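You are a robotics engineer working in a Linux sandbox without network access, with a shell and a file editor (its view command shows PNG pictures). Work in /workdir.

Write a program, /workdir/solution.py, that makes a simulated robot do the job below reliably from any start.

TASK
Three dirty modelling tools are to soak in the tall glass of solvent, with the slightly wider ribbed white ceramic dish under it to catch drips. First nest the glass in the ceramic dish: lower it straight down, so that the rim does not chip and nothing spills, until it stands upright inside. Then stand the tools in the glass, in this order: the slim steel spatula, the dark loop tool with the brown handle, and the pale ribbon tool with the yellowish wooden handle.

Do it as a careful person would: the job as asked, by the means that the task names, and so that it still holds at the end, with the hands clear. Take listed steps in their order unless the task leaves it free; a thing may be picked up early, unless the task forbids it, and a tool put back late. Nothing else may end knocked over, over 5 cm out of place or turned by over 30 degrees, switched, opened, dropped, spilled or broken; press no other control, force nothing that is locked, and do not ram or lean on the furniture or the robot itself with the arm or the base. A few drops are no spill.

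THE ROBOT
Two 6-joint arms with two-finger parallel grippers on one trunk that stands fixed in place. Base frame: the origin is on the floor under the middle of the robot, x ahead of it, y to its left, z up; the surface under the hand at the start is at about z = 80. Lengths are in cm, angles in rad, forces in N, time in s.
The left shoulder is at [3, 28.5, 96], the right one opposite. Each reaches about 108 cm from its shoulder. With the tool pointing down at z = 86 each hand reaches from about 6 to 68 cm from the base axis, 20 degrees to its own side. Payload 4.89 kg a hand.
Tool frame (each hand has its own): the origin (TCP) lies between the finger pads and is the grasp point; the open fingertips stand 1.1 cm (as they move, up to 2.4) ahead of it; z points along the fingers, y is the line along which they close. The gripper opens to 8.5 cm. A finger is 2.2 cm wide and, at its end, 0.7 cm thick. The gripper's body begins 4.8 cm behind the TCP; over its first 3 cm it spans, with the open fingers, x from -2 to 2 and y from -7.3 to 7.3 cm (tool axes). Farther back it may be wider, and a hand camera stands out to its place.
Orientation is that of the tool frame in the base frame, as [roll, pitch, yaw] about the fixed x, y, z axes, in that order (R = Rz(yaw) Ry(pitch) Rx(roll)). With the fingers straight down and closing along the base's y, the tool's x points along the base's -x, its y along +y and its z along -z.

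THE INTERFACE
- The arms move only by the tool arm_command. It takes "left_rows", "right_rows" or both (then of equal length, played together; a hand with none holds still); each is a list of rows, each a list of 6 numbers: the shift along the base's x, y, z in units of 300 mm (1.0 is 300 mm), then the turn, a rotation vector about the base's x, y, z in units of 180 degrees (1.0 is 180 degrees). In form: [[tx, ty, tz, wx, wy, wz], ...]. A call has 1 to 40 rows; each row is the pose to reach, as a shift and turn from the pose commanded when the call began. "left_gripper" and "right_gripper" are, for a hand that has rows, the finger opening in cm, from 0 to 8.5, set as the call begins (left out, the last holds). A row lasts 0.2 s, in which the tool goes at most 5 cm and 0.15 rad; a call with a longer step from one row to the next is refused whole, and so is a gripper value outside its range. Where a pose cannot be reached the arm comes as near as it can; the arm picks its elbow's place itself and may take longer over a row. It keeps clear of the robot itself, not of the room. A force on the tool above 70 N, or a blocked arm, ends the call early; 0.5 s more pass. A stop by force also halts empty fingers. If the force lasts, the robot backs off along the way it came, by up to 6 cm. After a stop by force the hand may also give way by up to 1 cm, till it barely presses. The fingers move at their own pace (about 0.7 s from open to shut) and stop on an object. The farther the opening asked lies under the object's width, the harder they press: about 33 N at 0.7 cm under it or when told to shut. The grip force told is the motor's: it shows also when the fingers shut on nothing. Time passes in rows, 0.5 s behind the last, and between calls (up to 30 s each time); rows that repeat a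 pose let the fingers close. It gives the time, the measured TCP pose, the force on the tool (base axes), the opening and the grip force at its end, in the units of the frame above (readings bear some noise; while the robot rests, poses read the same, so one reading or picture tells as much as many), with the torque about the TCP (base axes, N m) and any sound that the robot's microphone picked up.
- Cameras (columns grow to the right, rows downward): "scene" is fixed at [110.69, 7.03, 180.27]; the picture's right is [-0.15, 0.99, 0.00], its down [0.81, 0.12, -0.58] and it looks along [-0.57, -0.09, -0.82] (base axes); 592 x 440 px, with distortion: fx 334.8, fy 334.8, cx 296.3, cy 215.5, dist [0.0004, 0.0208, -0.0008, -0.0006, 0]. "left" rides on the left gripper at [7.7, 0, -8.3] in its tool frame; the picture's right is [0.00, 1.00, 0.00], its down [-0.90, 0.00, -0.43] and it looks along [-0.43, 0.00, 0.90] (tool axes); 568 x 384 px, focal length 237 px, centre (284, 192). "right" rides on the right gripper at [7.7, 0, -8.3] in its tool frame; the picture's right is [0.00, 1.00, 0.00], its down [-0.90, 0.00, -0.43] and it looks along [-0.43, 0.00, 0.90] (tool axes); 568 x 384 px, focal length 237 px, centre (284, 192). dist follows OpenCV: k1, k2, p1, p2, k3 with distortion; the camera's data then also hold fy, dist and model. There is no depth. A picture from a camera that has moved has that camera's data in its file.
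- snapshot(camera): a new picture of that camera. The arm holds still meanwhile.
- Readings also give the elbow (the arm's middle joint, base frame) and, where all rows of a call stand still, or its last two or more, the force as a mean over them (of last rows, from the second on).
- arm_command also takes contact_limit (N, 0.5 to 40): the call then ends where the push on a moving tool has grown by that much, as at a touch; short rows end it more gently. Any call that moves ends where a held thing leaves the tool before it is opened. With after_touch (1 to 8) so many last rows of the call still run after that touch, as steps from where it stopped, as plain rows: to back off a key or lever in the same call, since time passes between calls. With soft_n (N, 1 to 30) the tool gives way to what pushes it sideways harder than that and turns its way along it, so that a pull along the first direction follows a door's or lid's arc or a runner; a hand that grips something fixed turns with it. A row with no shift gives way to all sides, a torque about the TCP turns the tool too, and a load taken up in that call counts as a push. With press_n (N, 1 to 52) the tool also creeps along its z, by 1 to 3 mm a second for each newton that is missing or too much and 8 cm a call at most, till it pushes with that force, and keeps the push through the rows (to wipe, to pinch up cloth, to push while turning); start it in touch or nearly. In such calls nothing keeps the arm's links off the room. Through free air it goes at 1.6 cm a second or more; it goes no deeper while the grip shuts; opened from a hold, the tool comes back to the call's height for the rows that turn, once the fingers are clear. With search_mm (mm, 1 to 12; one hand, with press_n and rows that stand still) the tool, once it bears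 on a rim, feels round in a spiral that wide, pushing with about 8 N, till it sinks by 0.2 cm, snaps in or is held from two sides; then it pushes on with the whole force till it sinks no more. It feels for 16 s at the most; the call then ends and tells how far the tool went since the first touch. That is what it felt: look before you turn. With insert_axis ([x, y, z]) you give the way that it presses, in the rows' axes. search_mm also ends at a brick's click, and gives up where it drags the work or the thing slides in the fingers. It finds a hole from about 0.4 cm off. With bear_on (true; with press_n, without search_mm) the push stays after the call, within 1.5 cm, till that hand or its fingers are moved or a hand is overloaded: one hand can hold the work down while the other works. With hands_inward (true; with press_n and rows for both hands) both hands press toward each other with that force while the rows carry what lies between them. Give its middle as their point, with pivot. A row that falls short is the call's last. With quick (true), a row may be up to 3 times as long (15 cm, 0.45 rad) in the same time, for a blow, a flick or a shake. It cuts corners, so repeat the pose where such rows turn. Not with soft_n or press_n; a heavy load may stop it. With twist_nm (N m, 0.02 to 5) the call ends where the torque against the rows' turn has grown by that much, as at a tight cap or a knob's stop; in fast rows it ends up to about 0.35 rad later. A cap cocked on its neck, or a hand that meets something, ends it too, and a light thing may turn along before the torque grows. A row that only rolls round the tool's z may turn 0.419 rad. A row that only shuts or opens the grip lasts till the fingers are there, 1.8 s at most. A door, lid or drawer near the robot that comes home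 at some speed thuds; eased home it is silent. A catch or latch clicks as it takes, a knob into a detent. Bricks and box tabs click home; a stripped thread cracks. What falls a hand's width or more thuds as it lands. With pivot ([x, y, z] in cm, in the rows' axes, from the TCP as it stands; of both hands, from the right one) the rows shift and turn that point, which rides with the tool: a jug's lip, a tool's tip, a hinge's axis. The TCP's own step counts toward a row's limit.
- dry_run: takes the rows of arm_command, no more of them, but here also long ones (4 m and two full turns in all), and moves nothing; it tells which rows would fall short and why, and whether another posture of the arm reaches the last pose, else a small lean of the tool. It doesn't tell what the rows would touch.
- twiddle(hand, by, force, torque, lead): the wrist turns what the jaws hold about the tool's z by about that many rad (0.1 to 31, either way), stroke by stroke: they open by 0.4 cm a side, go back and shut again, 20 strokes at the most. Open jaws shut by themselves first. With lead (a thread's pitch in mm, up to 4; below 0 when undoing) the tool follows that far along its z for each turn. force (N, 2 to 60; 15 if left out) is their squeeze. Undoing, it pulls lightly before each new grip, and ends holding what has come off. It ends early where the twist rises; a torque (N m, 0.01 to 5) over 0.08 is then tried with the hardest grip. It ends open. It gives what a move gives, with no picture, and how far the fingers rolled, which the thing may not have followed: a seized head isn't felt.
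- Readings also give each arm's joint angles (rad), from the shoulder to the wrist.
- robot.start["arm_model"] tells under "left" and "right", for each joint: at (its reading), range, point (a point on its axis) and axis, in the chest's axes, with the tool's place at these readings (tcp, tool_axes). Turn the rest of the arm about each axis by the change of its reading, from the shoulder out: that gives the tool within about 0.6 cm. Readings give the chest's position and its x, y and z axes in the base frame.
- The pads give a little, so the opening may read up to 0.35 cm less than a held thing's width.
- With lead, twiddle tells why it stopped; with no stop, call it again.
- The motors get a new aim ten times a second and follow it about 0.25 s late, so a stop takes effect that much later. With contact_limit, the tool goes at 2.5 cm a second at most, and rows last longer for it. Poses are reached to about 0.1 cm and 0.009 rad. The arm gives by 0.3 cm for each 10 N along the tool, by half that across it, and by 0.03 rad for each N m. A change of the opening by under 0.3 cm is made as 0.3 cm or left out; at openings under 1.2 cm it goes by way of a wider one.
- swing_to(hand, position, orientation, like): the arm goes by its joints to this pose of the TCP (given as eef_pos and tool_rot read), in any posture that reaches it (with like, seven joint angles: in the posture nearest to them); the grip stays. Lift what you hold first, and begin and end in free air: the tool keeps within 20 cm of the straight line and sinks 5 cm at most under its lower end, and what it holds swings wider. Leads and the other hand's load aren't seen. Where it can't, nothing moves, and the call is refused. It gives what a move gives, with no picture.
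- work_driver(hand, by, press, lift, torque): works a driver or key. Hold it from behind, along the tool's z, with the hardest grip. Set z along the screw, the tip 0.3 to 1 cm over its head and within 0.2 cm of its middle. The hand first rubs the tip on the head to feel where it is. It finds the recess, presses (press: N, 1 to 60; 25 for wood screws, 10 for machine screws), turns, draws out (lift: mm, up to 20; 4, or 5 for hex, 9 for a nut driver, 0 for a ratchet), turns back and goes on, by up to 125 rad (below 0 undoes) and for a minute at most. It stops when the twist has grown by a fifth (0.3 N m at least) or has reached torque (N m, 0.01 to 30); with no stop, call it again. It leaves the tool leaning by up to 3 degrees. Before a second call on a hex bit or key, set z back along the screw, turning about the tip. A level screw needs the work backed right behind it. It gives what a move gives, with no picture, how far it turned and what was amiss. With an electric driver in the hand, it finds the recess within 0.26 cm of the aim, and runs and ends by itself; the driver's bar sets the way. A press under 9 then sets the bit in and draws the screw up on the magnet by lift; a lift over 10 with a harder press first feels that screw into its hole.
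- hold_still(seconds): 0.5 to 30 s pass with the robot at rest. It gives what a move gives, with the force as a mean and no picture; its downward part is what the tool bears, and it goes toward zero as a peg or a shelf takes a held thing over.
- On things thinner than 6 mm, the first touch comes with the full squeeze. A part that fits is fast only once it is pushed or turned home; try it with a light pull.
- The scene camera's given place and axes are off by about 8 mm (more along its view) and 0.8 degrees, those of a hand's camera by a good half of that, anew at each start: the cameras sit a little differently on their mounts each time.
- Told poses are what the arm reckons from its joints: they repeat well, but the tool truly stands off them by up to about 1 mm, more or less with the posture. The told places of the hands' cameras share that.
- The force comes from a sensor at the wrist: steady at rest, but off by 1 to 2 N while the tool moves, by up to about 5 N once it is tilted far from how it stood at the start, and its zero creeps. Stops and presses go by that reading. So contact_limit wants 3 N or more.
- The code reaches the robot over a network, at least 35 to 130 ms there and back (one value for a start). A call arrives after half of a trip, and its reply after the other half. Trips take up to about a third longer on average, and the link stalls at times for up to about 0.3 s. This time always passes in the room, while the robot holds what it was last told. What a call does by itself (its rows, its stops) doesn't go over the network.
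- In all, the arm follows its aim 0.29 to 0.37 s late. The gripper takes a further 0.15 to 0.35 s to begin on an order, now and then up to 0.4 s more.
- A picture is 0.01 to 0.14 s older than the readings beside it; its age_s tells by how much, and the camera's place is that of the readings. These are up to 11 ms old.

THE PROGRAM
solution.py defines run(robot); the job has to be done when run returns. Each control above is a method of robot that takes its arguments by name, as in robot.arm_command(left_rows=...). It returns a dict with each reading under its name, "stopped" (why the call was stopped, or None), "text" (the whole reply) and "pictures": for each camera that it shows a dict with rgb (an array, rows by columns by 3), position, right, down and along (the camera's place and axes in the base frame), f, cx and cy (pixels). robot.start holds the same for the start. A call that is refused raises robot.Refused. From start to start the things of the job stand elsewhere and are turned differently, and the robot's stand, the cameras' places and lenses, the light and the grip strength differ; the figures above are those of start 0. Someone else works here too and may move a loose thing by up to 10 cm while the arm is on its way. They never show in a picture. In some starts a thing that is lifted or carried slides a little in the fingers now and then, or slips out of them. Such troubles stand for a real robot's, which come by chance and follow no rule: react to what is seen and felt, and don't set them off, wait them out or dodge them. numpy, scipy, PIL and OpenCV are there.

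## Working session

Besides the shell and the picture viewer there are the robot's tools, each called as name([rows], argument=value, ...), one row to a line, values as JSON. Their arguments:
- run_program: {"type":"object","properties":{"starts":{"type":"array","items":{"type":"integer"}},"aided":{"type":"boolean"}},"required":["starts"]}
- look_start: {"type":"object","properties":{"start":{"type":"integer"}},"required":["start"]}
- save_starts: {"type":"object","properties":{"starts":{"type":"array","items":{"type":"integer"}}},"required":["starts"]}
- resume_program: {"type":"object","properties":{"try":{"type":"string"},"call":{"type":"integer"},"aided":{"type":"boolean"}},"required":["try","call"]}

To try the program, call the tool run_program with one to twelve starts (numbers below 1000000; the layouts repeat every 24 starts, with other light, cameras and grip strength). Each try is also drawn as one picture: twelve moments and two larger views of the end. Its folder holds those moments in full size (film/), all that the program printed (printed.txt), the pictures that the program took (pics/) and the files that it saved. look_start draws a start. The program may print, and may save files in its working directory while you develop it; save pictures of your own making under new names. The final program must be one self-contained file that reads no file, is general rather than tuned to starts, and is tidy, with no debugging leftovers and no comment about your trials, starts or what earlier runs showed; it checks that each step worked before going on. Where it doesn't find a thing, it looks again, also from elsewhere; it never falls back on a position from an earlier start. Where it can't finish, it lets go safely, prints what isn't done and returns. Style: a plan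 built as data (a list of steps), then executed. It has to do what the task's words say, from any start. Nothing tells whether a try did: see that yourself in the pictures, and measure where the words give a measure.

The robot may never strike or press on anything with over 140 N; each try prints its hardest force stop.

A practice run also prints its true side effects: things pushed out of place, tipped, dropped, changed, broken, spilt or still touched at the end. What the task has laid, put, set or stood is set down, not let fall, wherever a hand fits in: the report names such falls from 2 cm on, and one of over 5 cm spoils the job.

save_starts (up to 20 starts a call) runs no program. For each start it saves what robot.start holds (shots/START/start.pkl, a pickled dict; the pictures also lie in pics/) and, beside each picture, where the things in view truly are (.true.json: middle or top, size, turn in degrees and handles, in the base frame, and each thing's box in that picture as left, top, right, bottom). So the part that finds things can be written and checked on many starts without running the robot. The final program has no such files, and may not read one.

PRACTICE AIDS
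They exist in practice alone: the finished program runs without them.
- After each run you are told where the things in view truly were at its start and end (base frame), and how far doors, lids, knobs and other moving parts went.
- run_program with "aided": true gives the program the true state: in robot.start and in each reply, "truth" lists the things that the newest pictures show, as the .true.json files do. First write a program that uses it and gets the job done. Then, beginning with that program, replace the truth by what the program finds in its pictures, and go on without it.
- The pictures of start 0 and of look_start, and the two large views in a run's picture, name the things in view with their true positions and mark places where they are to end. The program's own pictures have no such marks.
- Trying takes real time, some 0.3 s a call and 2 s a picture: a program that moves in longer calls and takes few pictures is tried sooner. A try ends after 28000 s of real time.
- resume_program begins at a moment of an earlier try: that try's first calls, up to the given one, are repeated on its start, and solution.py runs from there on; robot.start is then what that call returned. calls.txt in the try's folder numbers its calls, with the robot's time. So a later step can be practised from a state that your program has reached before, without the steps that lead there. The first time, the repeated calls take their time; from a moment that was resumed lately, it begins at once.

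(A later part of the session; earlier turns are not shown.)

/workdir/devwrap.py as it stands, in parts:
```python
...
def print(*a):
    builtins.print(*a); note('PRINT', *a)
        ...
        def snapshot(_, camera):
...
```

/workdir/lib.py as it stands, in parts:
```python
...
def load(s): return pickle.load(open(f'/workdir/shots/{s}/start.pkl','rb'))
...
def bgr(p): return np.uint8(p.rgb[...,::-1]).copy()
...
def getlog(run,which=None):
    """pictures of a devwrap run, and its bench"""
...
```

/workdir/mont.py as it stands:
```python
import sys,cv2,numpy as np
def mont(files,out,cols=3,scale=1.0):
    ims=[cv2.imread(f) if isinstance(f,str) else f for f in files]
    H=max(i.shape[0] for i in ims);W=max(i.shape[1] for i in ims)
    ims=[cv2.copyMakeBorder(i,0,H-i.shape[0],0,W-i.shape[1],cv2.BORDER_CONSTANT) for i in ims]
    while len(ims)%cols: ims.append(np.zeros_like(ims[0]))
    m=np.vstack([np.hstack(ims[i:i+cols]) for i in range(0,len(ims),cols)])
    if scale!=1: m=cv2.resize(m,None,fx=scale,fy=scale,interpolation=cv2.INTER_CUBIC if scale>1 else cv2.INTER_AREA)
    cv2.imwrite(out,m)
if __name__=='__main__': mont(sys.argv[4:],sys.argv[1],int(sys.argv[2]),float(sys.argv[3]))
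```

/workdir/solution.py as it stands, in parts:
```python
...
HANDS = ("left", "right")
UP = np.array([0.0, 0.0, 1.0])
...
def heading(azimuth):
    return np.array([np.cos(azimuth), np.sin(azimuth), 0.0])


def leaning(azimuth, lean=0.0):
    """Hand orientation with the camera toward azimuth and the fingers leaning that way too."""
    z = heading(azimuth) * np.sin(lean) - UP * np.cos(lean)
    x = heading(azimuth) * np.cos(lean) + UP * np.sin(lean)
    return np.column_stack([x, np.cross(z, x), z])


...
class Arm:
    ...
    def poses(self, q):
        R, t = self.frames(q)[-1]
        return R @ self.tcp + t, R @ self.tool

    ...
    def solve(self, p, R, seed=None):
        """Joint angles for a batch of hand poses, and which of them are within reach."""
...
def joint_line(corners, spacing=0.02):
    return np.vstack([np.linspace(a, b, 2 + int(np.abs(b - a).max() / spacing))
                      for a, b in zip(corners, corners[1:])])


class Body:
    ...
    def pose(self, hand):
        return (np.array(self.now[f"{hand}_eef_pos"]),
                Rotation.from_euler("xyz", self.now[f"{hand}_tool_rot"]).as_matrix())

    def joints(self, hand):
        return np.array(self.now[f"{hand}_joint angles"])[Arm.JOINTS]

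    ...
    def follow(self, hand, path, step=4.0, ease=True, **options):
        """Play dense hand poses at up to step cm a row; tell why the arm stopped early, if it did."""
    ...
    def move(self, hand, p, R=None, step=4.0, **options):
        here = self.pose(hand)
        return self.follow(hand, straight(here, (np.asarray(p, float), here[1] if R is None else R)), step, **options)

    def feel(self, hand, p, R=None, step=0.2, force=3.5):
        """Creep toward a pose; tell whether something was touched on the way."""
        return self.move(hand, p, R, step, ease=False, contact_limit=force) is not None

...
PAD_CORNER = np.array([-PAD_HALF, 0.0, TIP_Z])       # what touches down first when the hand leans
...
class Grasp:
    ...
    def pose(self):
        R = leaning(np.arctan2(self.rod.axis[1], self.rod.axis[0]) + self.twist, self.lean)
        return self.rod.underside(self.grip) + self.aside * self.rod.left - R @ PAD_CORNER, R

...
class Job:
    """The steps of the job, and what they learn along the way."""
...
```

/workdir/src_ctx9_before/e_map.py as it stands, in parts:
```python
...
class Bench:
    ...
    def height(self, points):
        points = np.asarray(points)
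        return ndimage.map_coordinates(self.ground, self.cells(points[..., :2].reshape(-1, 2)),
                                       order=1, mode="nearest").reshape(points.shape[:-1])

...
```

```bash
cd /workdir && cut -c1-230 runs/036_start1019/log.txt | grep -v "fit_rim\|    pic" | head -150
```

```text
  521  546    sight ['glass'] -> True (array([ 44.33, -10.2 ,  95.7 ]), 'TRUE [44.3, -10.2, 88.3] yaw 109.0 tilt 0 z [80.8, 95.8]')
  543  575     sight ['glass'] -> True (array([ 44.22, -10.23,  95.7 ]), 'TRUE [44.3, -10.2, 88.3] yaw 109.0 tilt 0 z [80.8, 95.8]')
  543  575     sight ['dish'] -> True (array([ 44.08, -10.08,  84.6 ]), 'TRUE [44.3, -10.1, 82.3] yaw -74.0 tilt 0 z [80.0, 84.6]')
  543  576    standing_in  -> (Rod(steel  butt [44.85 -7.11 98.19] tip [44.58 -9.76 82.42] 0.74)) 
  543  576   stands ['steel spatula'] -> True TRUE [44.7, -8.4, 90.1] yaw 77.0 tilt 81 z [82.2, 98.0]
  568  621    examine  -> Rod(dark l butt [90.02 28.05 85.74] tip [94.11 17.74 86.08] 0.58) ('guess', 'Rod(dark l butt [92.52 21.33 86.56] tip [88.27 31.58 86.47] 0.74)', 'TRUE [92.2, 23.1, 85.8] yaw -67.0 tilt 179 z [85.3, 86.3]'
  568  621    plan_insertion  -> Ins(az 74 tilt 20 least 1.19) 
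  568  622    plan_insertion  -> Ins(az 75 tilt 20 least 1.19) 
  568  622   plan_grasp  -> Grasp(left 1.4 lean 60 twist 0 aside 0.00)Rod(dark l butt [90.02 28.05 85.74] tip [94.11 17.74 86.08] 0.58) 
  587  639    grip  -> 2.68 
  587  639    aim  -> Grasp(left 1.4 lean 60 twist 0 aside 0.00)Rod(dark l butt [89.99 28.18 85.74] tip [93.85 17.78 86.08] 0.53) 
  590  643    feel  -> False (array([0.07, 0.01, 0.02]), [2.3, 0.5, -0.9], 2.68)
  590  644    aim  -> Grasp(left 1.4 lean 60 twist 0 aside 0.00)Rod(dark l butt [90.2  28.12 85.74] tip [94.37 17.84 86.08] 0.55) 
  592  648    feel  -> False (array([-0.07,  0.04,  0.12]), [1.9, 0.7, 1.1], 2.68)
  594  651    feel  -> True (array([-0.07,  0.05,  2.32]), [2.2, 0.5, -1.0], 2.68)
  596  679    grip  -> 0.00 
  599  687    grip  -> 2.68 
  601  690 PRINT Trying to loop: the fingers did not close on the dark loop tool.
  610  699     grip  -> 8.53 
  616  706       MOVED pliers arm [67.8, 26.9, 87.1] None None None
  616  706       MOVED long-nosed pliers [64.5, 26.0, 87.1] -122.0 0 [86.5, 87.6]
  625  727    examine  -> Rod(dark l butt [90.35 27.92 86.02] tip [94.51 17.63 85.84] 0.64) ('guess', 'Rod(dark l butt [90.02 28.05 86.58] tip [94.12 17.74 86.39] 0.58)', 'TRUE [92.4, 23.0, 85.8] yaw -68.0 tilt 179 z [85.3, 86.3]'
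  625  727   plan_push  -> Grasp(left -1.3 lean 66 twist 0 aside 0.52)Rod(dark l butt [90.35 27.92 86.02] tip [94.51 17.63 85.84] 0.64) 
  641  741    grip  -> 0.00 
  641  741    aim  -> Grasp(left -1.3 lean 66 twist 0 aside 0.52)Rod(dark l butt [90.17 28.03 86.02] tip [94.07 17.64 85.84] 0.55) 
  644  745    feel  -> False (array([-0.02, -0.01, -0.04]), [2.1, 0.5, -0.8], 0.0)
  644  745    aim  -> Grasp(left -1.3 lean 66 twist 0 aside 0.52)Rod(dark l butt [90.26 27.89 86.02] tip [94.13 17.49 85.84] 0.50) 
  646  747    feel  -> False (array([-0.01, -0.03,  0.01]), [2.3, 0.7, -0.1], 0.0)
  649  751    feel  -> True (array([ 0.01, -0.01,  1.46]), [1.8, 0.4, 0.2], 0.0)
  653  755    feel  -> False (array([0.  , 0.01, 0.08]), [2.2, 0.7, -1.1], 0.0)
  657  760    feel  -> False (array([0.05, 0.04, 0.01]), [2.3, 0.7, -1.1], 0.0)
  660  764   push_out  -> None 
  668  773     grip  -> 8.53 
  674  779       MOVED dark loop tool [92.8, 21.9, 85.8] -68.0 179 [85.3, 86.3]
  685  799    examine  -> Rod(dark l butt [90.52 26.61 86.1 ] tip [94.96 16.44 85.81] 0.65) ('guess', 'Rod(dark l butt [90.35 27.92 86.54] tip [94.51 17.63 86.32] 0.64)', 'TRUE [92.8, 21.9, 85.8] yaw -68.0 tilt 179 z [85.3, 86.3]'
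  685  800    plan_insertion  -> Ins(az 90 tilt 17 least 1.07) 
  685  801    plan_insertion  -> Ins(az 75 tilt 17 least 1.04) 
  685  801   plan_grasp  -> Grasp(left 1.4 lean 60 twist 0 aside 0.00)Rod(dark l butt [90.52 26.61 86.1 ] tip [94.96 16.44 85.81] 0.65) 
  702  817    grip  -> 2.68 
  702  818    aim  -> Grasp(left 1.4 lean 60 twist 0 aside 0.00)Rod(dark l butt [90.38 26.67 86.1 ] tip [94.91 16.55 85.81] 0.50) 
  706  821    feel  -> False (array([-0.02, -0.  ,  0.  ]), [2.3, 1.0, -0.7], 2.64)
  706  822    aim  -> Grasp(left 1.4 lean 60 twist 0 aside 0.00)Rod(dark l butt [90.6  26.36 86.09] tip [94.99 16.17 85.8 ] 0.51) 
  708  824    feel  -> False (array([-0.03, -0.04, -0.03]), [1.8, 0.8, -1.4], 2.68)
  709  826    feel  -> True (array([-0.02, -0.03,  2.04]), [2.2, 0.7, -0.5], 2.68)
  712  835    grip  -> 0.00 
  714  841    grip  -> 2.68 
  717  844 PRINT Trying to loop: the fingers did not close on the dark loop tool.
  726  851     grip  -> 8.53 
  744  878    examine  -> Rod(dark l butt [90.83 26.72 85.89] tip [94.81 16.37 86.35] 0.54) ('guess', 'Rod(dark l butt [90.52 26.61 86.57] tip [94.96 16.44 86.31] 0.65)', 'TRUE [92.8, 21.8, 85.8] yaw -68.0 tilt 179 z [85.3, 86.3]'
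  744  878   plan_push  -> Grasp(left -1.3 lean 66 twist 0 aside 0.54)Rod(dark l butt [90.83 26.72 85.89] tip [94.81 16.37 86.35] 0.54) 
  762  893    grip  -> 0.00 
  762  893    aim  -> Grasp(left -1.3 lean 66 twist 0 aside 0.54)Rod(dark l butt [90.7  26.83 85.88] tip [94.42 16.38 86.34] 0.55) 
  766  898    feel  -> False (array([0.02, 0.04, 0.01]), [2.2, 0.8, -1.3], 0.0)
  766  898    aim  -> Grasp(left -1.3 lean 66 twist 0 aside 0.54)Rod(dark l butt [90.67 26.78 85.88] tip [94.55 16.39 86.34] 0.49) 
  767  900    feel  -> False (array([-0.02, -0.06, -0.04]), [2.4, 0.3, -0.5], 0.0)
  770  903    feel  -> True (array([-0.02, -0.04,  1.7 ]), [2.8, 0.4, -0.5], 0.0)
  773  909    feel  -> False (array([ 0.03, -0.02,  0.05]), [2.6, 0.6, -1.4], 0.0)
  777  915    feel  -> False (array([-0.05,  0.01, -0.04]), [1.9, 0.7, -0.4], 0.0)
  780  919   push_out  -> None 
  789  929     grip  -> 8.48 
  795  934       MOVED dark loop tool [93.5, 20.3, 85.8] -68.0 179 [85.3, 86.3]
  806  956    examine  -> Rod(dark l butt [91.42 25.36 86.28] tip [95.34 14.99 85.85] 0.62) ('guess', 'Rod(dark l butt [90.83 26.72 86.52] tip [94.82 16.36 86.34] 0.54)', 'TRUE [93.5, 20.3, 85.8] yaw -68.0 tilt 179 z [85.3, 86.3]'
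  806  956    plan_insertion  -> Ins(az 90 tilt 17 least 1.02) 
  806  957    plan_insertion  -> Ins(az 60 tilt 16 least 1.01) 
  806  957   plan_grasp  -> Grasp(left 1.4 lean 60 twist 0 aside 0.00)Rod(dark l butt [91.42 25.36 86.28] tip [95.34 14.99 85.85] 0.62) 
  824  972    grip  -> 2.68 
  824  973    aim  -> Grasp(left 1.4 lean 60 twist 0 aside 0.00)Rod(dark l butt [91.52 25.64 86.29] tip [95.44 15.26 85.85] 0.47) 
  828  976    feel  -> False (array([0.06, 0.03, 0.07]), [2.3, 0.6, -1.0], 2.68)
  828  977    aim  -> Grasp(left 1.4 lean 60 twist 0 aside 0.00)Rod(dark l butt [91.46 25.34 86.28] tip [95.59 15.04 85.84] 0.46) 
  830  979    feel  -> False (array([-0.08, -0.01, -0.03]), [2.0, 0.9, -1.0], 2.68)
  832  982    feel  -> True (array([-0.04,  0.01,  1.88]), [1.8, 0.3, 0.5], 2.68)
  834  993    grip  -> 0.00 
  837 1007    grip  -> 2.68 
  839 1010 PRINT Trying to loop: the fingers did not close on the dark loop tool.
  848 1019     grip  -> 8.53 
  866 1045    examine  -> Rod(dark l butt [91.48 25.39 86.14] tip [95.04 14.88 86.3 ] 0.60) ('guess', 'Rod(dark l butt [91.42 25.36 86.52] tip [95.34 14.98 86.24] 0.62)', 'TRUE [93.5, 20.3, 85.8] yaw -68.0 tilt 179 z [85.3, 86.3]'
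  866 1045   plan_push  -> Grasp(left -1.3 lean 66 twist 0 aside 0.44)Rod(dark l butt [91.48 25.39 86.14] tip [95.04 14.88 86.3 ] 0.60) 
  881 1058    grip  -> 0.00 
  881 1059    aim  -> Grasp(left -1.3 lean 66 twist 0 aside 0.44)Rod(dark l butt [91.24 25.51 86.14] tip [95.12 15.11 86.3 ] 0.53) 
  886 1063    feel  -> False (array([ 0.05, -0.03,  0.  ]), [1.9, 1.0, -1.1], 0.0)
  886 1063    aim  -> Grasp(left -1.3 lean 66 twist 0 aside 0.44)Rod(dark l butt [91.55 25.06 86.14] tip [95.74 14.78 86.3 ] 0.46) 
  887 1065    feel  -> False (array([-0.09,  0.  ,  0.06]), [2.2, 1.1, -0.6], 0.0)
  890 1070    feel  -> True (array([-0.01,  0.03,  1.42]), [2.5, 0.9, -0.8], 0.0)
  894 1076    feel  -> False (array([ 0.04, -0.04,  0.02]), [2.2, 0.6, -0.8], 0.0)
  898 1082    feel  -> False (array([0.01, 0.01, 0.02]), [2.2, 0.3, -0.7], 0.0)
  901 1086   push_out  -> None 
  910 1095     grip  -> 8.48 
  916 1101       MOVED dark loop tool [94.2, 18.7, 85.8] -69.0 179 [85.3, 86.3]
  927 1122    examine  -> Rod(dark l butt [92.35 23.61 85.74] tip [95.71 13.05 86.34] 0.57) ('guess', 'Rod(dark l butt [91.48 25.39 86.5 ] tip [95.04 14.88 86.33] 0.60)', 'TRUE [94.2, 18.7, 85.8] yaw -69.0 tilt 179 z [85.3, 86.3]'
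  927 1123    plan_insertion  -> Ins(az 90 tilt 21 least 1.26) 
  927 1123    plan_insertion  -> Ins(az 74 tilt 21 least 1.24) 
  927 1124   plan_grasp  -> Grasp(left 1.4 lean 60 twist 0 aside 0.00)Rod(dark l butt [92.35 23.61 85.74] tip [95.71 13.05 86.34] 0.57) 
  945 1139    grip  -> 2.68 
  945 1139    aim  -> Grasp(left 1.4 lean 60 twist 0 aside 0.00)Rod(dark l butt [92.49 23.6  85.74] tip [96.03 13.1  86.34] 0.48) 
  949 1143    feel  -> False (array([-0.03, -0.04,  0.02]), [2.1, 0.1, -0.7], 2.68)
  949 1143    aim  -> Grasp(left 1.4 lean 60 twist 0 aside 0.00)Rod(dark l butt [92.36 23.26 85.76] tip [96.5  12.97 86.35] 0.47) 
  951 1147    feel  -> False (array([-0.02,  0.  ,  0.08]), [2.9, 1.3, 0.8], 2.68)
  953 1150    feel  -> True (array([-0.03,  0.01,  2.28]), [2.8, 0.5, -0.1], 2.68)
  955 1159    grip  -> 0.00 
  958 1167    grip  -> 2.68 
  960 1170 PRINT Trying to loop: the fingers did not close on the dark loop tool.
  968 1176   grip  -> 8.53 
  968 1176 PRINT Not done: loop.
```

```bash
cd /workdir && grep "    pic" runs/036_start1019/log.txt | sed -n 1,24p; awk '$2>620 && $2<670' runs/036_start1019/calls.txt; cat > t52.py <<'EOF'
from lib import *
P,b=getlog('runs/036_start1019')
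idx=[i for i,p in enumerate(P) if 'aim' in p.tag]
print([(i,P[i].tag) for i in idx])
ims=[cv2.resize(bgr(P[i])[100:340,184:384],None,fx=2.4,fy=2.4,interpolation=cv2.INTER_CUBIC) for i in idx[:8]]
cv2.imwrite('v/a.png',np.vstack([np.hstack(ims[:4]),np.hstack(ims[4:8])]))
side=np.array([0.93,0.37,0])
for s in np.arange(-4,4.1,0.5): print(s, b.height(np.array([91.0,26,0])+s*side).round(2))
EOF
python t52.py
```

```text
  521  546     pic 30 call 64 right locate [ 44.73 -24.27 109.5 ]
  525  552     pic 31 call 66 right stands/look_into_glass [ 50.18 -20.34 103.43]
  529  557     pic 32 call 68 right stands/look_into_glass [ 48.55  -6.02 107.68]
  535  564     pic 33 call 70 right stands/look_into_glass [ 44.39   1.54 103.41]
  539  570     pic 34 call 72 right stands/look_into_glass [ 32.98  -7.13 103.49]
  543  575     pic 35 call 74 right stands/look_into_glass [ 44.38 -16.16 107.64]
  560  598     pic 36 call 77 left find_tool/examine [83.02 30.63 96.64]
  564  605     pic 37 call 79 left find_tool/examine [89.87 28.32 99.64]
  568  610     pic 38 call 81 left find_tool/examine [88.28 34.63 96.68]
  587  639     pic 39 call 84 left pick_up/aim [87.75 33.78 93.53]
  590  643     pic 40 call 86 left pick_up/aim [89.77 28.96 90.13]
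  616  706     pic 41 call 95 left find_tool/examine [90.   31.03 96.58]
  621  713     pic 42 call 97 left find_tool/examine [91.95 31.38 96.7 ]
  625  718     pic 43 call 99 left find_tool/examine [84.75 27.06 96.58]
  641  741     pic 44 call 102 left push_out/aim [87.28 36.87 93.63]
  644  745     pic 45 call 104 left push_out/aim [89.31 31.74 90.17]
  674  779     pic 46 call 114 left find_tool/examine [90.26 30.94 96.59]
  680  785     pic 47 call 116 left find_tool/examine [92.41 31.34 96.55]
  685  791     pic 48 call 118 left find_tool/examine [ 82.5   26.17 100.78]
  702  818     pic 49 call 121 left pick_up/aim [88.11 32.35 93.84]
  706  822     pic 50 call 123 left pick_up/aim [90.02 27.42 90.4 ]
  732  856     pic 51 call 132 left find_tool/examine [90.59 29.7  96.6 ]
  738  862     pic 52 call 134 left find_tool/examine [92.68 30.01 96.56]
  744  869     pic 53 call 136 left find_tool/examine [82.86 22.61 94.94]
260 621.2 s arm_command
261 621.3 s snapshot
262 625.0 s arm_command
263 625.1 s snapshot
264 637.6 s arm_command
265 640.6 s arm_command
266 640.7 s snapshot
267 644.5 s arm_command
268 644.6 s snapshot
269 646.4 s arm_command
270 649.1 s arm_command
271 650.7 s arm_command
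272 652.6 s arm_command
273 656.6 s arm_command
274 659.8 s arm_command
275 665.6 s arm_command
276 668.5 s arm_command
[(39, 'pick_up/aim'), (40, 'pick_up/aim'), (44, 'push_out/aim'), (45, 'push_out/aim'), (49, 'pick_up/aim'), (50, 'pick_up/aim'), (54, 'push_out/aim'), (55, 'push_out/aim'), (59, 'pick_up/aim'), (60, 'pick_up/aim'), (64, 'push_out/aim'), (65, 'push_out/aim'), (69, 'pick_up/aim'), (70, 'pick_up/aim')]
-4.0 85.86
-3.5 86.03
-3.0 86.2
-2.5 86.27
-2.0 86.28
-1.5 86.28
-1.0 86.27
-0.5 86.24
0.0 86.19
0.5 86.08
1.0 85.94
1.5 85.83
2.0 85.75
2.5 85.64
3.0 85.53
3.5 85.46
4.0 85.43
```

View /workdir/v/a.png

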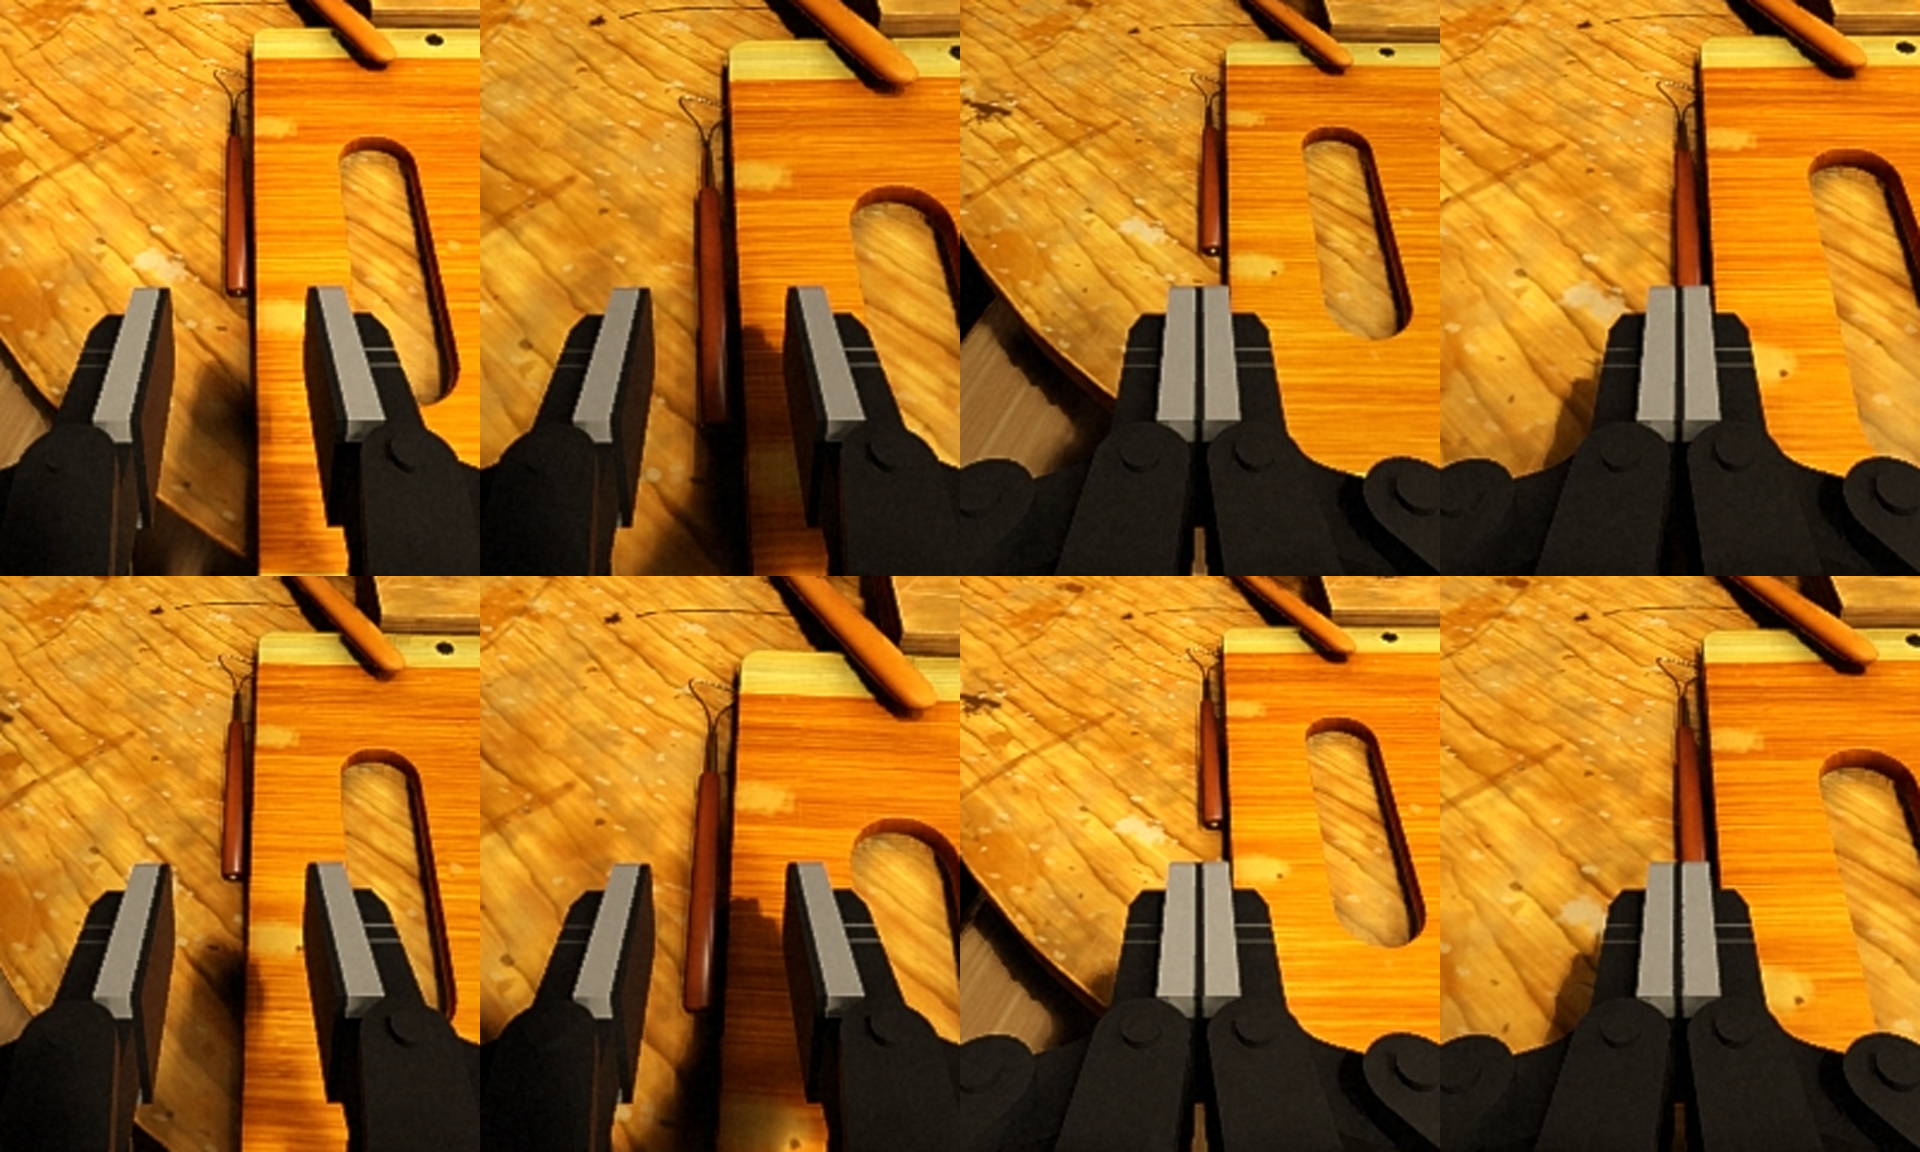

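```bash
cd /workdir && grep -H "left the tool\|slipped" runs/0[2-3]*/printed.txt | cut -c1-170; echo; grep -H -A0 "STOP.*left the tool" runs/*/log.txt | cut -c1-220
```

```text
runs/020_start51/printed.txt:Trying to stand the pale ribbon tool in the glass: stopped in row 19 (left hand): the held thing left the tool; the commanded pose is now the
runs/020_start51/printed.txt:Trying to stand the pale ribbon tool in the glass: stopped in row 4 (right hand): the held thing left the tool; the commanded pose is now the
runs/020_start56/printed.txt:Trying to stand the dark loop tool in the glass: stopped in row 6 (left hand): the held thing left the tool; the commanded pose is now the me
runs/020_start56/printed.txt:Trying to stand the pale ribbon tool in the glass: stopped in row 6 (left hand): the held thing left the tool; the commanded pose is now the 
runs/020_start56/printed.txt:Trying to stand the pale ribbon tool in the glass: stopped in row 12 (left hand): the held thing left the tool; the commanded pose is now the
runs/020_start60/printed.txt:Trying to stand the pale ribbon tool in the glass: stopped in row 24 (left hand): the held thing left the tool; the commanded pose is now the
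runs/020_start60/printed.txt:Trying to stand the pale ribbon tool in the glass: stopped in row 7 (left hand): the held thing left the tool; the commanded pose is now the 
runs/020_start60/printed.txt:Trying to stand the pale ribbon tool in the glass: stopped in row 8 (left hand): the held thing left the tool; the commanded pose is now the 
runs/020_start60/printed.txt:Trying to stand the pale ribbon tool in the glass: stopped in row 8 (left hand): the held thing left the tool; the commanded pose is now the 
runs/030_start60/printed.txt:Trying to stand the steel spatula in the glass: stopped in row 13 (right hand): the held thing left the tool; the commanded pose is now the m
runs/031_start28/printed.txt:Trying to stand the dark loop tool in the glass: stopped in row 6 (left hand): the held thing left the tool; the commanded pose is now the me
runs/031_start45/printed.txt:Trying to stand the dark loop tool in the glass: stopped in row 7 (left hand): the held thing left the tool; the commanded pose is now the me
runs/031_start46/printed.txt:Trying to stand the dark loop tool in the glass: stopped in row 7 (left hand): the held thing left the tool; the commanded pose is now the me
runs/031_start46/printed.txt:Trying to stand the dark loop tool in the glass: stopped in row 29 (left hand): the held thing left the tool; the commanded pose is now the m
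runs/032_start48/printed.txt:Trying to stand the dark loop tool in the glass: stopped in row 1 (left hand): the held thing left the tool; the commanded pose is now the me
runs/032_start48/printed.txt:Trying to stand the pale ribbon tool in the glass: stopped in row 7 (left hand): the held thing left the tool; the commanded pose is now the 
runs/034_start1000/printed.txt:Trying to stand the steel spatula in the glass: stopped in row 8 (right hand): the held thing left the tool; the commanded pose is now the 
runs/034_start1000/printed.txt:Trying to stand the pale ribbon tool in the glass: stopped in row 19 (right hand): the held thing left the tool; the commanded pose is now 
runs/034_start1001/printed.txt:Trying to stand the pale ribbon tool in the glass: stopped in row 8 (left hand): the held thing left the tool; the commanded pose is now th
runs/034_start1008/printed.txt:Trying to stand the pale ribbon tool in the glass: stopped in row 8 (right hand): the held thing left the tool; the commanded pose is now t
runs/035_start1012/printed.txt:Trying to stand the steel spatula in the glass: stopped in row 8 (left hand): the held thing left the tool; the commanded pose is now the m
runs/035_start1012/printed.txt:Trying to stand the pale ribbon tool in the glass: stopped in row 8 (left hand): the held thing left the tool; the commanded pose is now th
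runs/035_start1015/printed.txt:Trying to stand the pale ribbon tool in the glass: stopped in row 8 (left hand): the held thing left the tool; the commanded pose is now th
runs/035_start1016/printed.txt:Trying to stand the steel spatula in the glass: stopped in row 8 (right hand): the held thing left the tool; the commanded pose is now the 
runs/035_start1019/printed.txt:Trying to stand the dark loop tool in the glass: stopped in row 9 (left hand): the held thing left the tool; the commanded pose is now the 
runs/035_start1023/printed.txt:Trying to stand the steel spatula in the glass: stopped in row 21 (right hand): the held thing left the tool; the commanded pose is now the

runs/013_start0/log.txt:  200  263 STOP call 107 left stopped in row 9 (left hand): the held thing left the tool; the commanded pose is now the measured one [65.33 40.75 88.42] 0.0 None
--
runs/013_start0/log.txt:  255  320 STOP call 130 left stopped in row 9 (left hand): the held thing left the tool; the commanded pose is now the measured one [64.25 62.71 88.35] 0.0 None
--
runs/013_start7/log.txt:  210  264 STOP call 108 right stopped in row 5 (right hand): the held thing left the tool; the commanded pose is now the measured one [ 46.49 -10.83 107.23] 0.0 None
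--
runs/015_start0/log.txt:  231  312 STOP call 111 right stopped in row 7 (right hand): the held thing left the tool; the commanded pose is now the measured one [ 58.96 -18.82  91.61] 0.0 None
--
runs/016_start19/log.txt:  657 1024 STOP call 221 left stopped in row 6 (left hand): the held thing left the tool; the commanded pose is now the measured one [ 38.59 -13.49  88.65] 0.0 None
--
runs/016_start4/log.txt:  243  378 STOP call 113 left stopped in row 7 (left hand): the held thing left the tool; the commanded pose is now the measured one [59.88  6.28 91.86] 0.0 None
--
runs/016_start4/log.txt:  572  787 STOP call 215 left stopped in row 7 (left hand): the held thing left the tool; the commanded pose is now the measured one [38.48  6.73 86.19] 0.0 None
--
runs/019_start122/log.txt:  654 1159 STOP call 206 left stopped in row 14 (left hand): the held thing left the tool; the commanded pose is now the measured one [ 38.9  -21.47  97.32] 0.0 None
--
runs/019_start143/log.txt:  270  564 STOP call 117 right stopped in row 7 (right hand): the held thing left the tool; the commanded pose is now the measured one [ 58.76 -10.9   91.9 ] 0.0 None
--
runs/020_start51/log.txt:  670 1221 STOP call 212 left stopped in row 19 (left hand): the held thing left the tool; the commanded pose is now the measured one [44.57  8.58 89.36] 0.0 None
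--
runs/020_start51/log.txt:  745 1325 STOP call 231 right stopped in row 4 (right hand): the held thing left the tool; the commanded pose is now the measured one [46.01  7.47 85.04] 0.0 None
--
runs/020_start51/log.txt:  863 1484 STOP call 261 right stopped in row 8 (right hand): the held thing left the tool; the commanded pose is now the measured one [ 26.9   10.85 112.96] 0.0 None
--
runs/020_start56/log.txt:  425  808 STOP call 162 left stopped in row 6 (left hand): the held thing left the tool; the commanded pose is now the measured one [89.77 21.31 91.41] 0.0 None
--
runs/020_start56/log.txt:  682 1257 STOP call 222 left stopped in row 6 (left hand): the held thing left the tool; the commanded pose is now the measured one [84.15 21.84 94.88] 0.0 None
--
runs/020_start56/log.txt:  766 1383 STOP call 241 left stopped in row 12 (left hand): the held thing left the tool; the commanded pose is now the measured one [42.76  6.64 87.63] 0.0 None
--
runs/020_start60/log.txt:  620 1060 STOP call 207 left stopped in row 24 (left hand): the held thing left the tool; the commanded pose is now the measured one [ 85.33  41.1  102.5 ] 0.0 None
--
runs/020_start60/log.txt:  718 1226 STOP call 231 left stopped in row 7 (left hand): the held thing left the tool; the commanded pose is now the measured one [79.06 48.91 86.1 ] 0.0 None
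--
runs/020_start60/log.txt:  786 1317 STOP call 248 left stopped in row 8 (left hand): the held thing left the tool; the commanded pose is now the measured one [77.78 49.83 86.56] 0.0 None
--
runs/020_start60/log.txt:  851 1406 STOP call 266 left stopped in row 8 (left hand): the held thing left the tool; the commanded pose is now the measured one [75.29 51.67 86.8 ] 0.0 None
--
runs/030_start60/log.txt:  249  382 STOP call 117 right stopped in row 13 (right hand): the held thing left the tool; the commanded pose is now the measured one [47.78 -5.52 87.93] 0.0 None
--
runs/031_start28/log.txt:  495  800 STOP call 192 left stopped in row 6 (left hand): the held thing left the tool; the commanded pose is now the measured one [80.27 38.   95.71] 0.0 None
--
runs/031_start45/log.txt:  451  736 STOP call 174 left stopped in row 7 (left hand): the held thing left the tool; the commanded pose is now the measured one [89.44 22.18 91.94] 0.0 None
--
runs/031_start46/log.txt:  406  676 STOP call 162 left stopped in row 7 (left hand): the held thing left the tool; the commanded pose is now the measured one [89.48 17.64 92.11] 0.0 None
--
runs/031_start46/log.txt:  466  779 STOP call 180 left stopped in row 29 (left hand): the held thing left the tool; the commanded pose is now the measured one [41.99  3.63 86.36] 0.0 None
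--
runs/032_start48/log.txt:  390  536 STOP call 157 left stopped in row 1 (left hand): the held thing left the tool; the commanded pose is now the measured one [43.19 24.34 87.64] 0.0 None
--
runs/032_start48/log.txt:  598  837 STOP call 215 left stopped in row 6 (left hand): the held thing left the tool; the commanded pose is now the measured one [90.76 16.32 94.02] 0.0 None
--
runs/032_start48/log.txt:  695  984 STOP call 241 left stopped in row 7 (left hand): the held thing left the tool; the commanded pose is now the measured one [85.96 13.42 92.67] 0.0 None
```

```bash
cd /workdir && python - <<'EOF'
import pickle,numpy as np
m=pickle.load(open('runs/036_start1019/mounts.pkl','rb'))
head=open('exp6.py').read().split('def _up')[0]
open('exp7head.py','w').write(head+'''
_M = %r
def run(robot):
    job = Job(robot); B = job.body; H = 'left'
    for h in HANDS: job.cameras[h].mount[:] = _M[h]
    n = [0]
    def snap(tag):
        x = robot.snapshot(camera=H); t = [t for t in x.get('truth') or [] if t['name'] == 'dark loop tool']
        cv2.imwrite('e%%02d.png' %% n[0], np.asarray(x['pictures'][H]['rgb'])[..., ::-1]); 
        s = ''
        if t:
            d = np.array(t[0]['centre']) - [92.4, 23.0, 85.8]; s = 'along %%.2f out %%.2f z %%.2f yaw %%s tilt %%s' %% (d @ AX, d @ OUT, d[2], t[0]['yaw'], t[0]['tilt'])
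        p, R = B.pose(H); c = p + R @ PAD_CORNER - BUTT
        print(n[0], tag, s, '| corner along %%.2f out %%.2f z %%.2f' %% (c @ AX, c @ OUT, c[2]), B.now['left_ft_force']); n[0] += 1
    def corner(along, out, z, R): return BUTT + along * AX + out * OUT + UP * z - R @ PAD_CORNER, R
    def goto(pose):
        q, ok = B.arms[H].solve(*pose); print('reach', ok, q)
        print(B.follow(H, B.arms[H].poses(joint_line([B.joints(H), q[0]])), 4.0))
    def by(along, out, z): return B.pose(H)[0] + along * AX + out * OUT + UP * z
    experiment(job, B, H, snap, corner, goto, by)
AZ = np.radians(-68.5); AX = heading(AZ); OUT = np.cross(UP, AX); BUTT = np.array([90.3, 27.95, 85.45])
''' % {h:v.tolist() for h,v in m.items()})
open('exp7a.py','w').write('''
def experiment(job, B, H, snap, corner, goto, by):
    try: print(len(open('/workdir/runs/036_start1019/bench.pkl','rb').read()))
    except Exception as e: print(e)
    R = leaning(AZ, np.radians(66))
    snap('hover')
    B.move(H, *corner(1.0, 0.1, 2.2, R)); snap('over')
    print(B.feel(H, *corner(1.0, 0.1, 0.2, R), step=0.12)); snap('down')
    for k in range(6):
        B.move(H, by(0, 0.3, -0.03), step=0.1, ease=False); 
        print(B.feel(H, by(0, 0, -0.25), step=0.05)); snap('drag')
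    B.move(H, by(0, 0, 2)); snap('up')
''')
EOF
cat src/*.py devwrap.py exp7head.py exp7a.py > solution.py
```

```text
(no output)
```

resume_program(try="036_start1019", call=268, aided=true)

```text
start 1019: the program ran to its end; ended at 673 s after 25 calls; force stops 0; side effects: none; picture: runs/037_start1019/film.png
truly, at the start (base frame, cm): tall glass middle [26.8, -8.7, 87.5], turned 108.0 degrees; spirit dish middle [44.3, -10.1, 82.3], turned -74.0 degrees; steel spatula middle [59.5, -3.8, 85.8], turned -95.0 degrees; dark loop tool middle [92.4, 19.8, 86.8], turned -69.0 degrees; pale ribbon tool middle [93.6, 11.0, 86.4], turned -43.0 degrees
truly, at the end (base frame, cm): tall glass middle [44.3, -10.2, 88.3], turned 109.0 degrees; spirit dish middle [44.3, -10.1, 82.3], turned -74.0 degrees; steel spatula middle [44.7, -8.4, 90.1], turned 77.0 degrees; dark loop tool middle [92.8, 23.1, 85.8], turned -70.0 degrees; pale ribbon tool middle [93.8, 10.7, 86.4], turned -45.0 degrees; bamboo board middle [74.3, 20.5, 86.0], turned -71.0 degrees; pliers arm middle [68.3, 27.3, 87.1], turned to 0.0 degrees (shut 0.0, open 32.0); clay crumb middle [77.9, 9.5, 86.6], turned -28.0 degrees; clay strip middle [85.4, 4.0, 87.8]; long-nosed pliers middle [65.0, 26.4, 87.1], turned -123.0 degrees; plywood turntable middle [83.7, 4.9, 84.6], turned to -1.9 degrees (shut 0.0, open 360.0); clay dog model middle [79.6, 5.9, 97.8], turned -69.0 degrees; clay crumb middle [77.1, -2.5, 87.5], turned 7.0 degrees; clay lump middle [72.1, 58.1, 81.5]; clay twist middle [73.3, -2.5, 87.2]; brown wooden board middle [86.0, -9.5, 86.4], turned -69.0 degrees
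truly, parts that move: calipers leg turns from -10 (shut) to 70 (open) degrees: 0 at the start, 0 to 0 on the way, 0 at the end; bench cleaner bottle trigger turns from 0 (shut) to 20 (open) degrees: -0 at the start, -0 to -0 on the way, -0 at the end; pliers arm turns from 0 (shut) to 32 (open) degrees: 0 at the start, 0 to 0 on the way, 0 at the end; plywood turntable turns from 0 (shut) to 360 (open) degrees: -0 at the start, -1.9 to -0 on the way, -1.9 at the end
23905906
0 hover along 0.00 out 0.00 z 0.00 yaw -68.0 tilt 179 | corner along -2.14 out 0.44 z 2.73 [2.1, 0.5, -0.8]
1 over along 0.00 out 0.00 z 0.00 yaw -68.0 tilt 179 | corner along 1.01 out 0.15 z 2.20 [2.3, 0.7, -0.7]
True
2 down along 0.00 out 0.00 z 0.00 yaw -68.0 tilt 179 | corner along 0.98 out 0.14 z 0.80 [2.7, 0.2, 0.5]
True
3 drag along 0.07 out 0.19 z 0.00 yaw -68.0 tilt 179 | corner along 0.99 out 0.38 z 0.82 [2.3, 0.3, 0.4]
True
4 drag along 0.11 out 0.28 z 0.00 yaw -68.0 tilt 179 | corner along 1.05 out 0.65 z 0.81 [2.3, -0.6, 0.6]
False
5 drag along 0.09 out 0.50 z 0.00 yaw -68.0 tilt 174 | corner along 1.05 out 0.91 z 0.81 [1.6, -1.7, 5.4]
True
6 drag along -0.00 out 0.54 z 0.00 yaw -70.0 tilt 160 | corner along 1.01 out 1.31 z 0.83 [2.1, 0.5, -0.1]
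False
7 drag along 0.05 out 0.41 z 0.00 yaw -70.0 tilt 179 | corner along 1.02 out 1.59 z 0.55 [2.0, 1.0, -0.8]
False
8 drag along 0.05 out 0.41 z 0.00 yaw -70.0 tilt 179 | corner along 1.00 out 1.88 z 0.30 [2.2, 1.1, -0.6]
9 up along 0.05 out 0.41 z 0.00 yaw -70.0 tilt 179 | corner along 1.00 out 1.86 z 2.22 [2.1, 0.6, -1.6]
```

```bash
cd /workdir && cat > exp7a.py <<'EOF'

def experiment(job, B, H, snap, corner, goto, by):
    R = leaning(AZ + np.pi / 2, np.radians(50))
    B.move(H, by(0, 0, 8))
    goto(corner(2.0, -0.45, 10, R))
    B.move(H, *corner(2.0, -0.45, 2.0, R)); snap('over')
    print(B.feel(H, *corner(2.0, -0.45, 0.1, R), step=0.12)); snap('down')
    B.move(H, by(0, 0, 0.05))
    for k in range(5):
        print(B.feel(H, by(0, 0.5, 0), step=0.15)); snap('drag')
    B.move(H, by(0, 0, 2)); snap('up')
EOF
cat src/*.py devwrap.py exp7head.py exp7a.py > solution.py
```

```text
(no output)
```

resume_program(try="036_start1019", call=268, aided=true)

```text
start 1019: the program ran to its end; ended at 674 s after 20 calls; force stops 0; side effects: none; picture: runs/038_start1019/film.png
truly, at the start (base frame, cm): tall glass middle [26.8, -8.7, 87.5], turned 108.0 degrees; spirit dish middle [44.3, -10.1, 82.3], turned -74.0 degrees; steel spatula middle [59.5, -3.8, 85.8], turned -95.0 degrees; dark loop tool middle [92.4, 19.8, 86.8], turned -69.0 degrees; pale ribbon tool middle [93.6, 11.0, 86.4], turned -43.0 degrees
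truly, at the end (base frame, cm): tall glass middle [44.3, -10.2, 88.3], turned 109.0 degrees; spirit dish middle [44.3, -10.1, 82.3], turned -74.0 degrees; steel spatula middle [44.7, -8.4, 90.1], turned 77.0 degrees; dark loop tool middle [92.4, 23.0, 85.8], turned -68.0 degrees; pale ribbon tool middle [93.7, 10.9, 86.4], turned -44.0 degrees; bamboo board middle [73.9, 20.3, 86.0], turned -69.0 degrees; clay strip middle [85.4, 4.1, 87.8]; plywood turntable middle [83.7, 4.9, 84.6], turned to -0.5 degrees (shut 0.0, open 360.0); clay dog model middle [79.6, 5.8, 97.8], turned -68.0 degrees; pliers arm middle [67.7, 26.9, 87.1], turned to 0.0 degrees (shut 0.0, open 32.0); clay twist middle [73.5, -2.7, 87.2]; brown wooden board middle [86.4, -9.4, 86.4], turned -68.0 degrees; clay lump middle [72.1, 58.1, 81.5]; muscle chart middle [84.7, -11.9, 87.4], its own corners [[68.2, -5.9, 87.4], [74.7, -26.5, 87.4], [101.3, -18.0, 87.2], [94.7, 2.6, 87.4]], 100% lying open; size list middle [84.5, -12.0, 87.3], its own corners [[68.0, -6.0, 87.4], [74.5, -26.5, 87.3], [101.1, -18.0, 87.1], [94.5, 2.5, 87.3]], 100% lying open; purple clay shaper middle [63.9, -3.4, 85.8], turned -107.0 degrees
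truly, parts that move: pliers arm turns from 0 (shut) to 32 (open) degrees: 0 at the start, 0 to 0 on the way, 0 at the end; plywood turntable turns from 0 (shut) to 360 (open) degrees: -0.6 at the start, -0.6 to -0.5 on the way, -0.5 at the end; calipers leg turns from -10 (shut) to 70 (open) degrees: 0 at the start, 0 to 0 on the way, 0 at the end
reach [ True] [[ 0.15  0.75  1.39  2.94  1.96 -2.79]]
None
0 over along 0.00 out 0.00 z 0.00 yaw -68.0 tilt 179 | corner along 2.05 out -0.49 z 2.02 [0.2, 3.6, 1.1]
True
1 down along 0.00 out 0.00 z 0.00 yaw -68.0 tilt 179 | corner along 2.01 out -0.43 z 0.96 [0.8, 3.1, 1.3]
False
2 drag along 0.00 out 0.00 z 0.00 yaw -68.0 tilt 179 | corner along 2.00 out 0.06 z 0.98 [0.3, 3.3, 0.7]
False
3 drag along 0.00 out 0.00 z 0.00 yaw -68.0 tilt 179 | corner along 2.02 out 0.55 z 1.05 [0.4, 3.6, 1.4]
False
4 drag along 0.00 out 0.00 z 0.00 yaw -68.0 tilt 179 | corner along 2.02 out 1.07 z 1.06 [0.5, 3.2, 0.4]
False
5 drag along 0.00 out 0.00 z 0.00 yaw -68.0 tilt 179 | corner along 1.99 out 1.53 z 1.04 [0.4, 3.3, 1.2]
False
6 drag along 0.00 out 0.00 z 0.00 yaw -68.0 tilt 179 | corner along 2.01 out 2.03 z 0.98 [0.0, 3.1, 0.7]
7 up along 0.00 out 0.00 z 0.00 yaw -68.0 tilt 179 | corner along 2.02 out 2.06 z 3.00 [0.3, 3.5, -0.1]
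```

```bash
cd /workdir && R=runs/038_start1019; python mont.py v/a.png 3 1.0 $R/e00.png $R/e01.png $R/e02.png $R/e03.png $R/e04.png $R/e07.png
```

```text
(no output)
```

View /workdir/v/a.png

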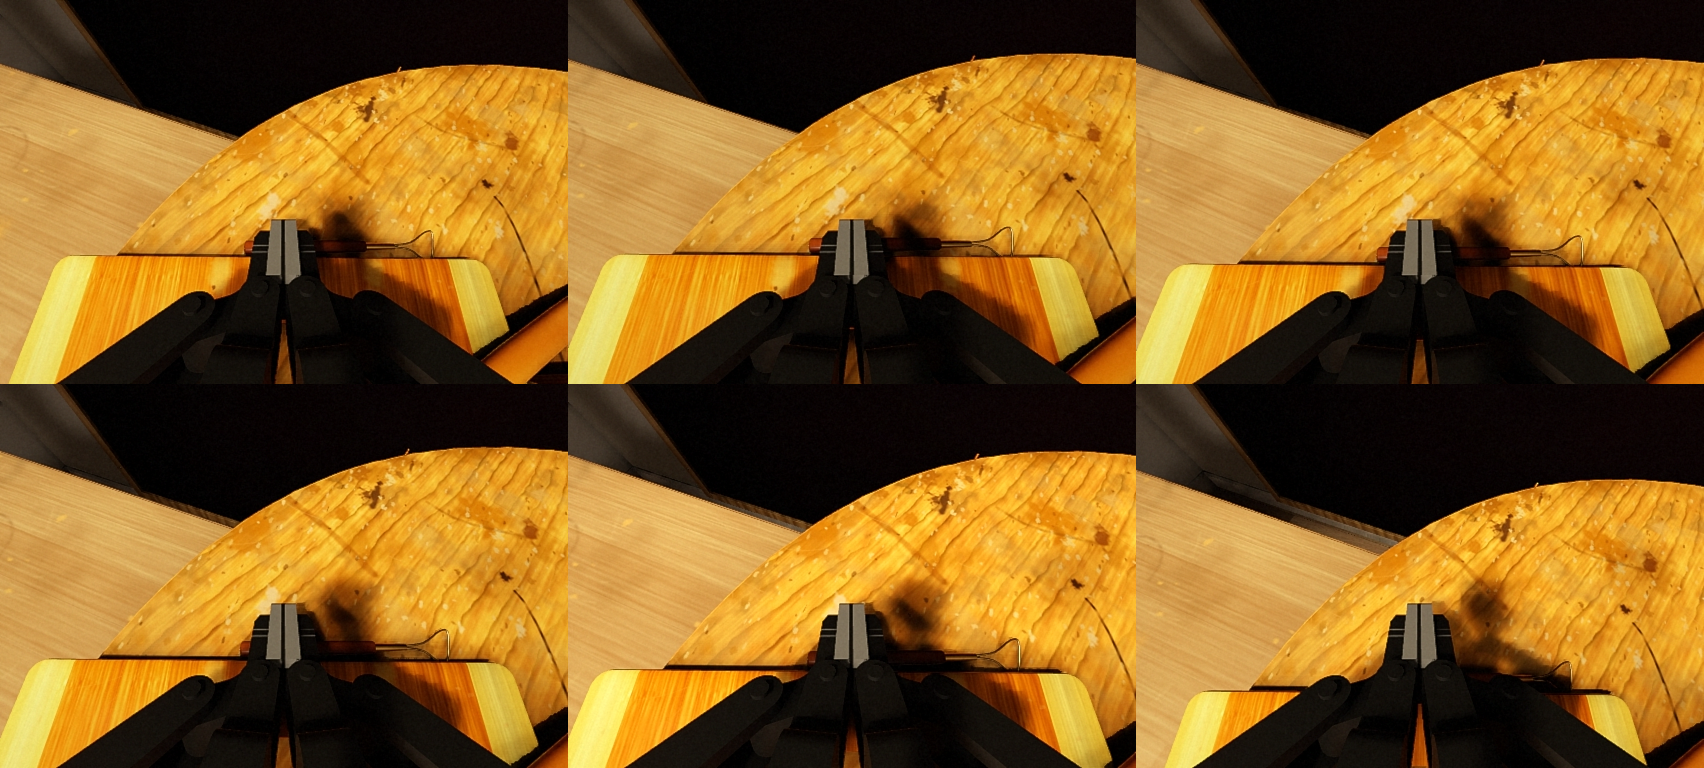

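```bash
cd /workdir && cat > exp7a.py <<'EOF'

def experiment(job, B, H, snap, corner, goto, by):
    R = leaning(AZ + np.pi / 2, np.radians(45))
    B.move(H, by(0, 0, 8))
    goto(corner(2.0, -0.45, 10, R))
    for along in (-3.0, 2.0, 8.3):
        B.move(H, *corner(along, -0.9, 2.0, R))
        for out in np.arange(-0.9, 0.7, 0.25):
            B.move(H, *corner(along, out, 1.3, R))
            print(B.feel(H, *corner(along, out, -0.2, R), step=0.08), end=' '); snap('down')
            B.move(H, by(0, 0, 0.3))
        B.move(H, by(0, 0, 2))
EOF
cat src/*.py devwrap.py exp7head.py exp7a.py > solution.py
```

```text
(no output)
```

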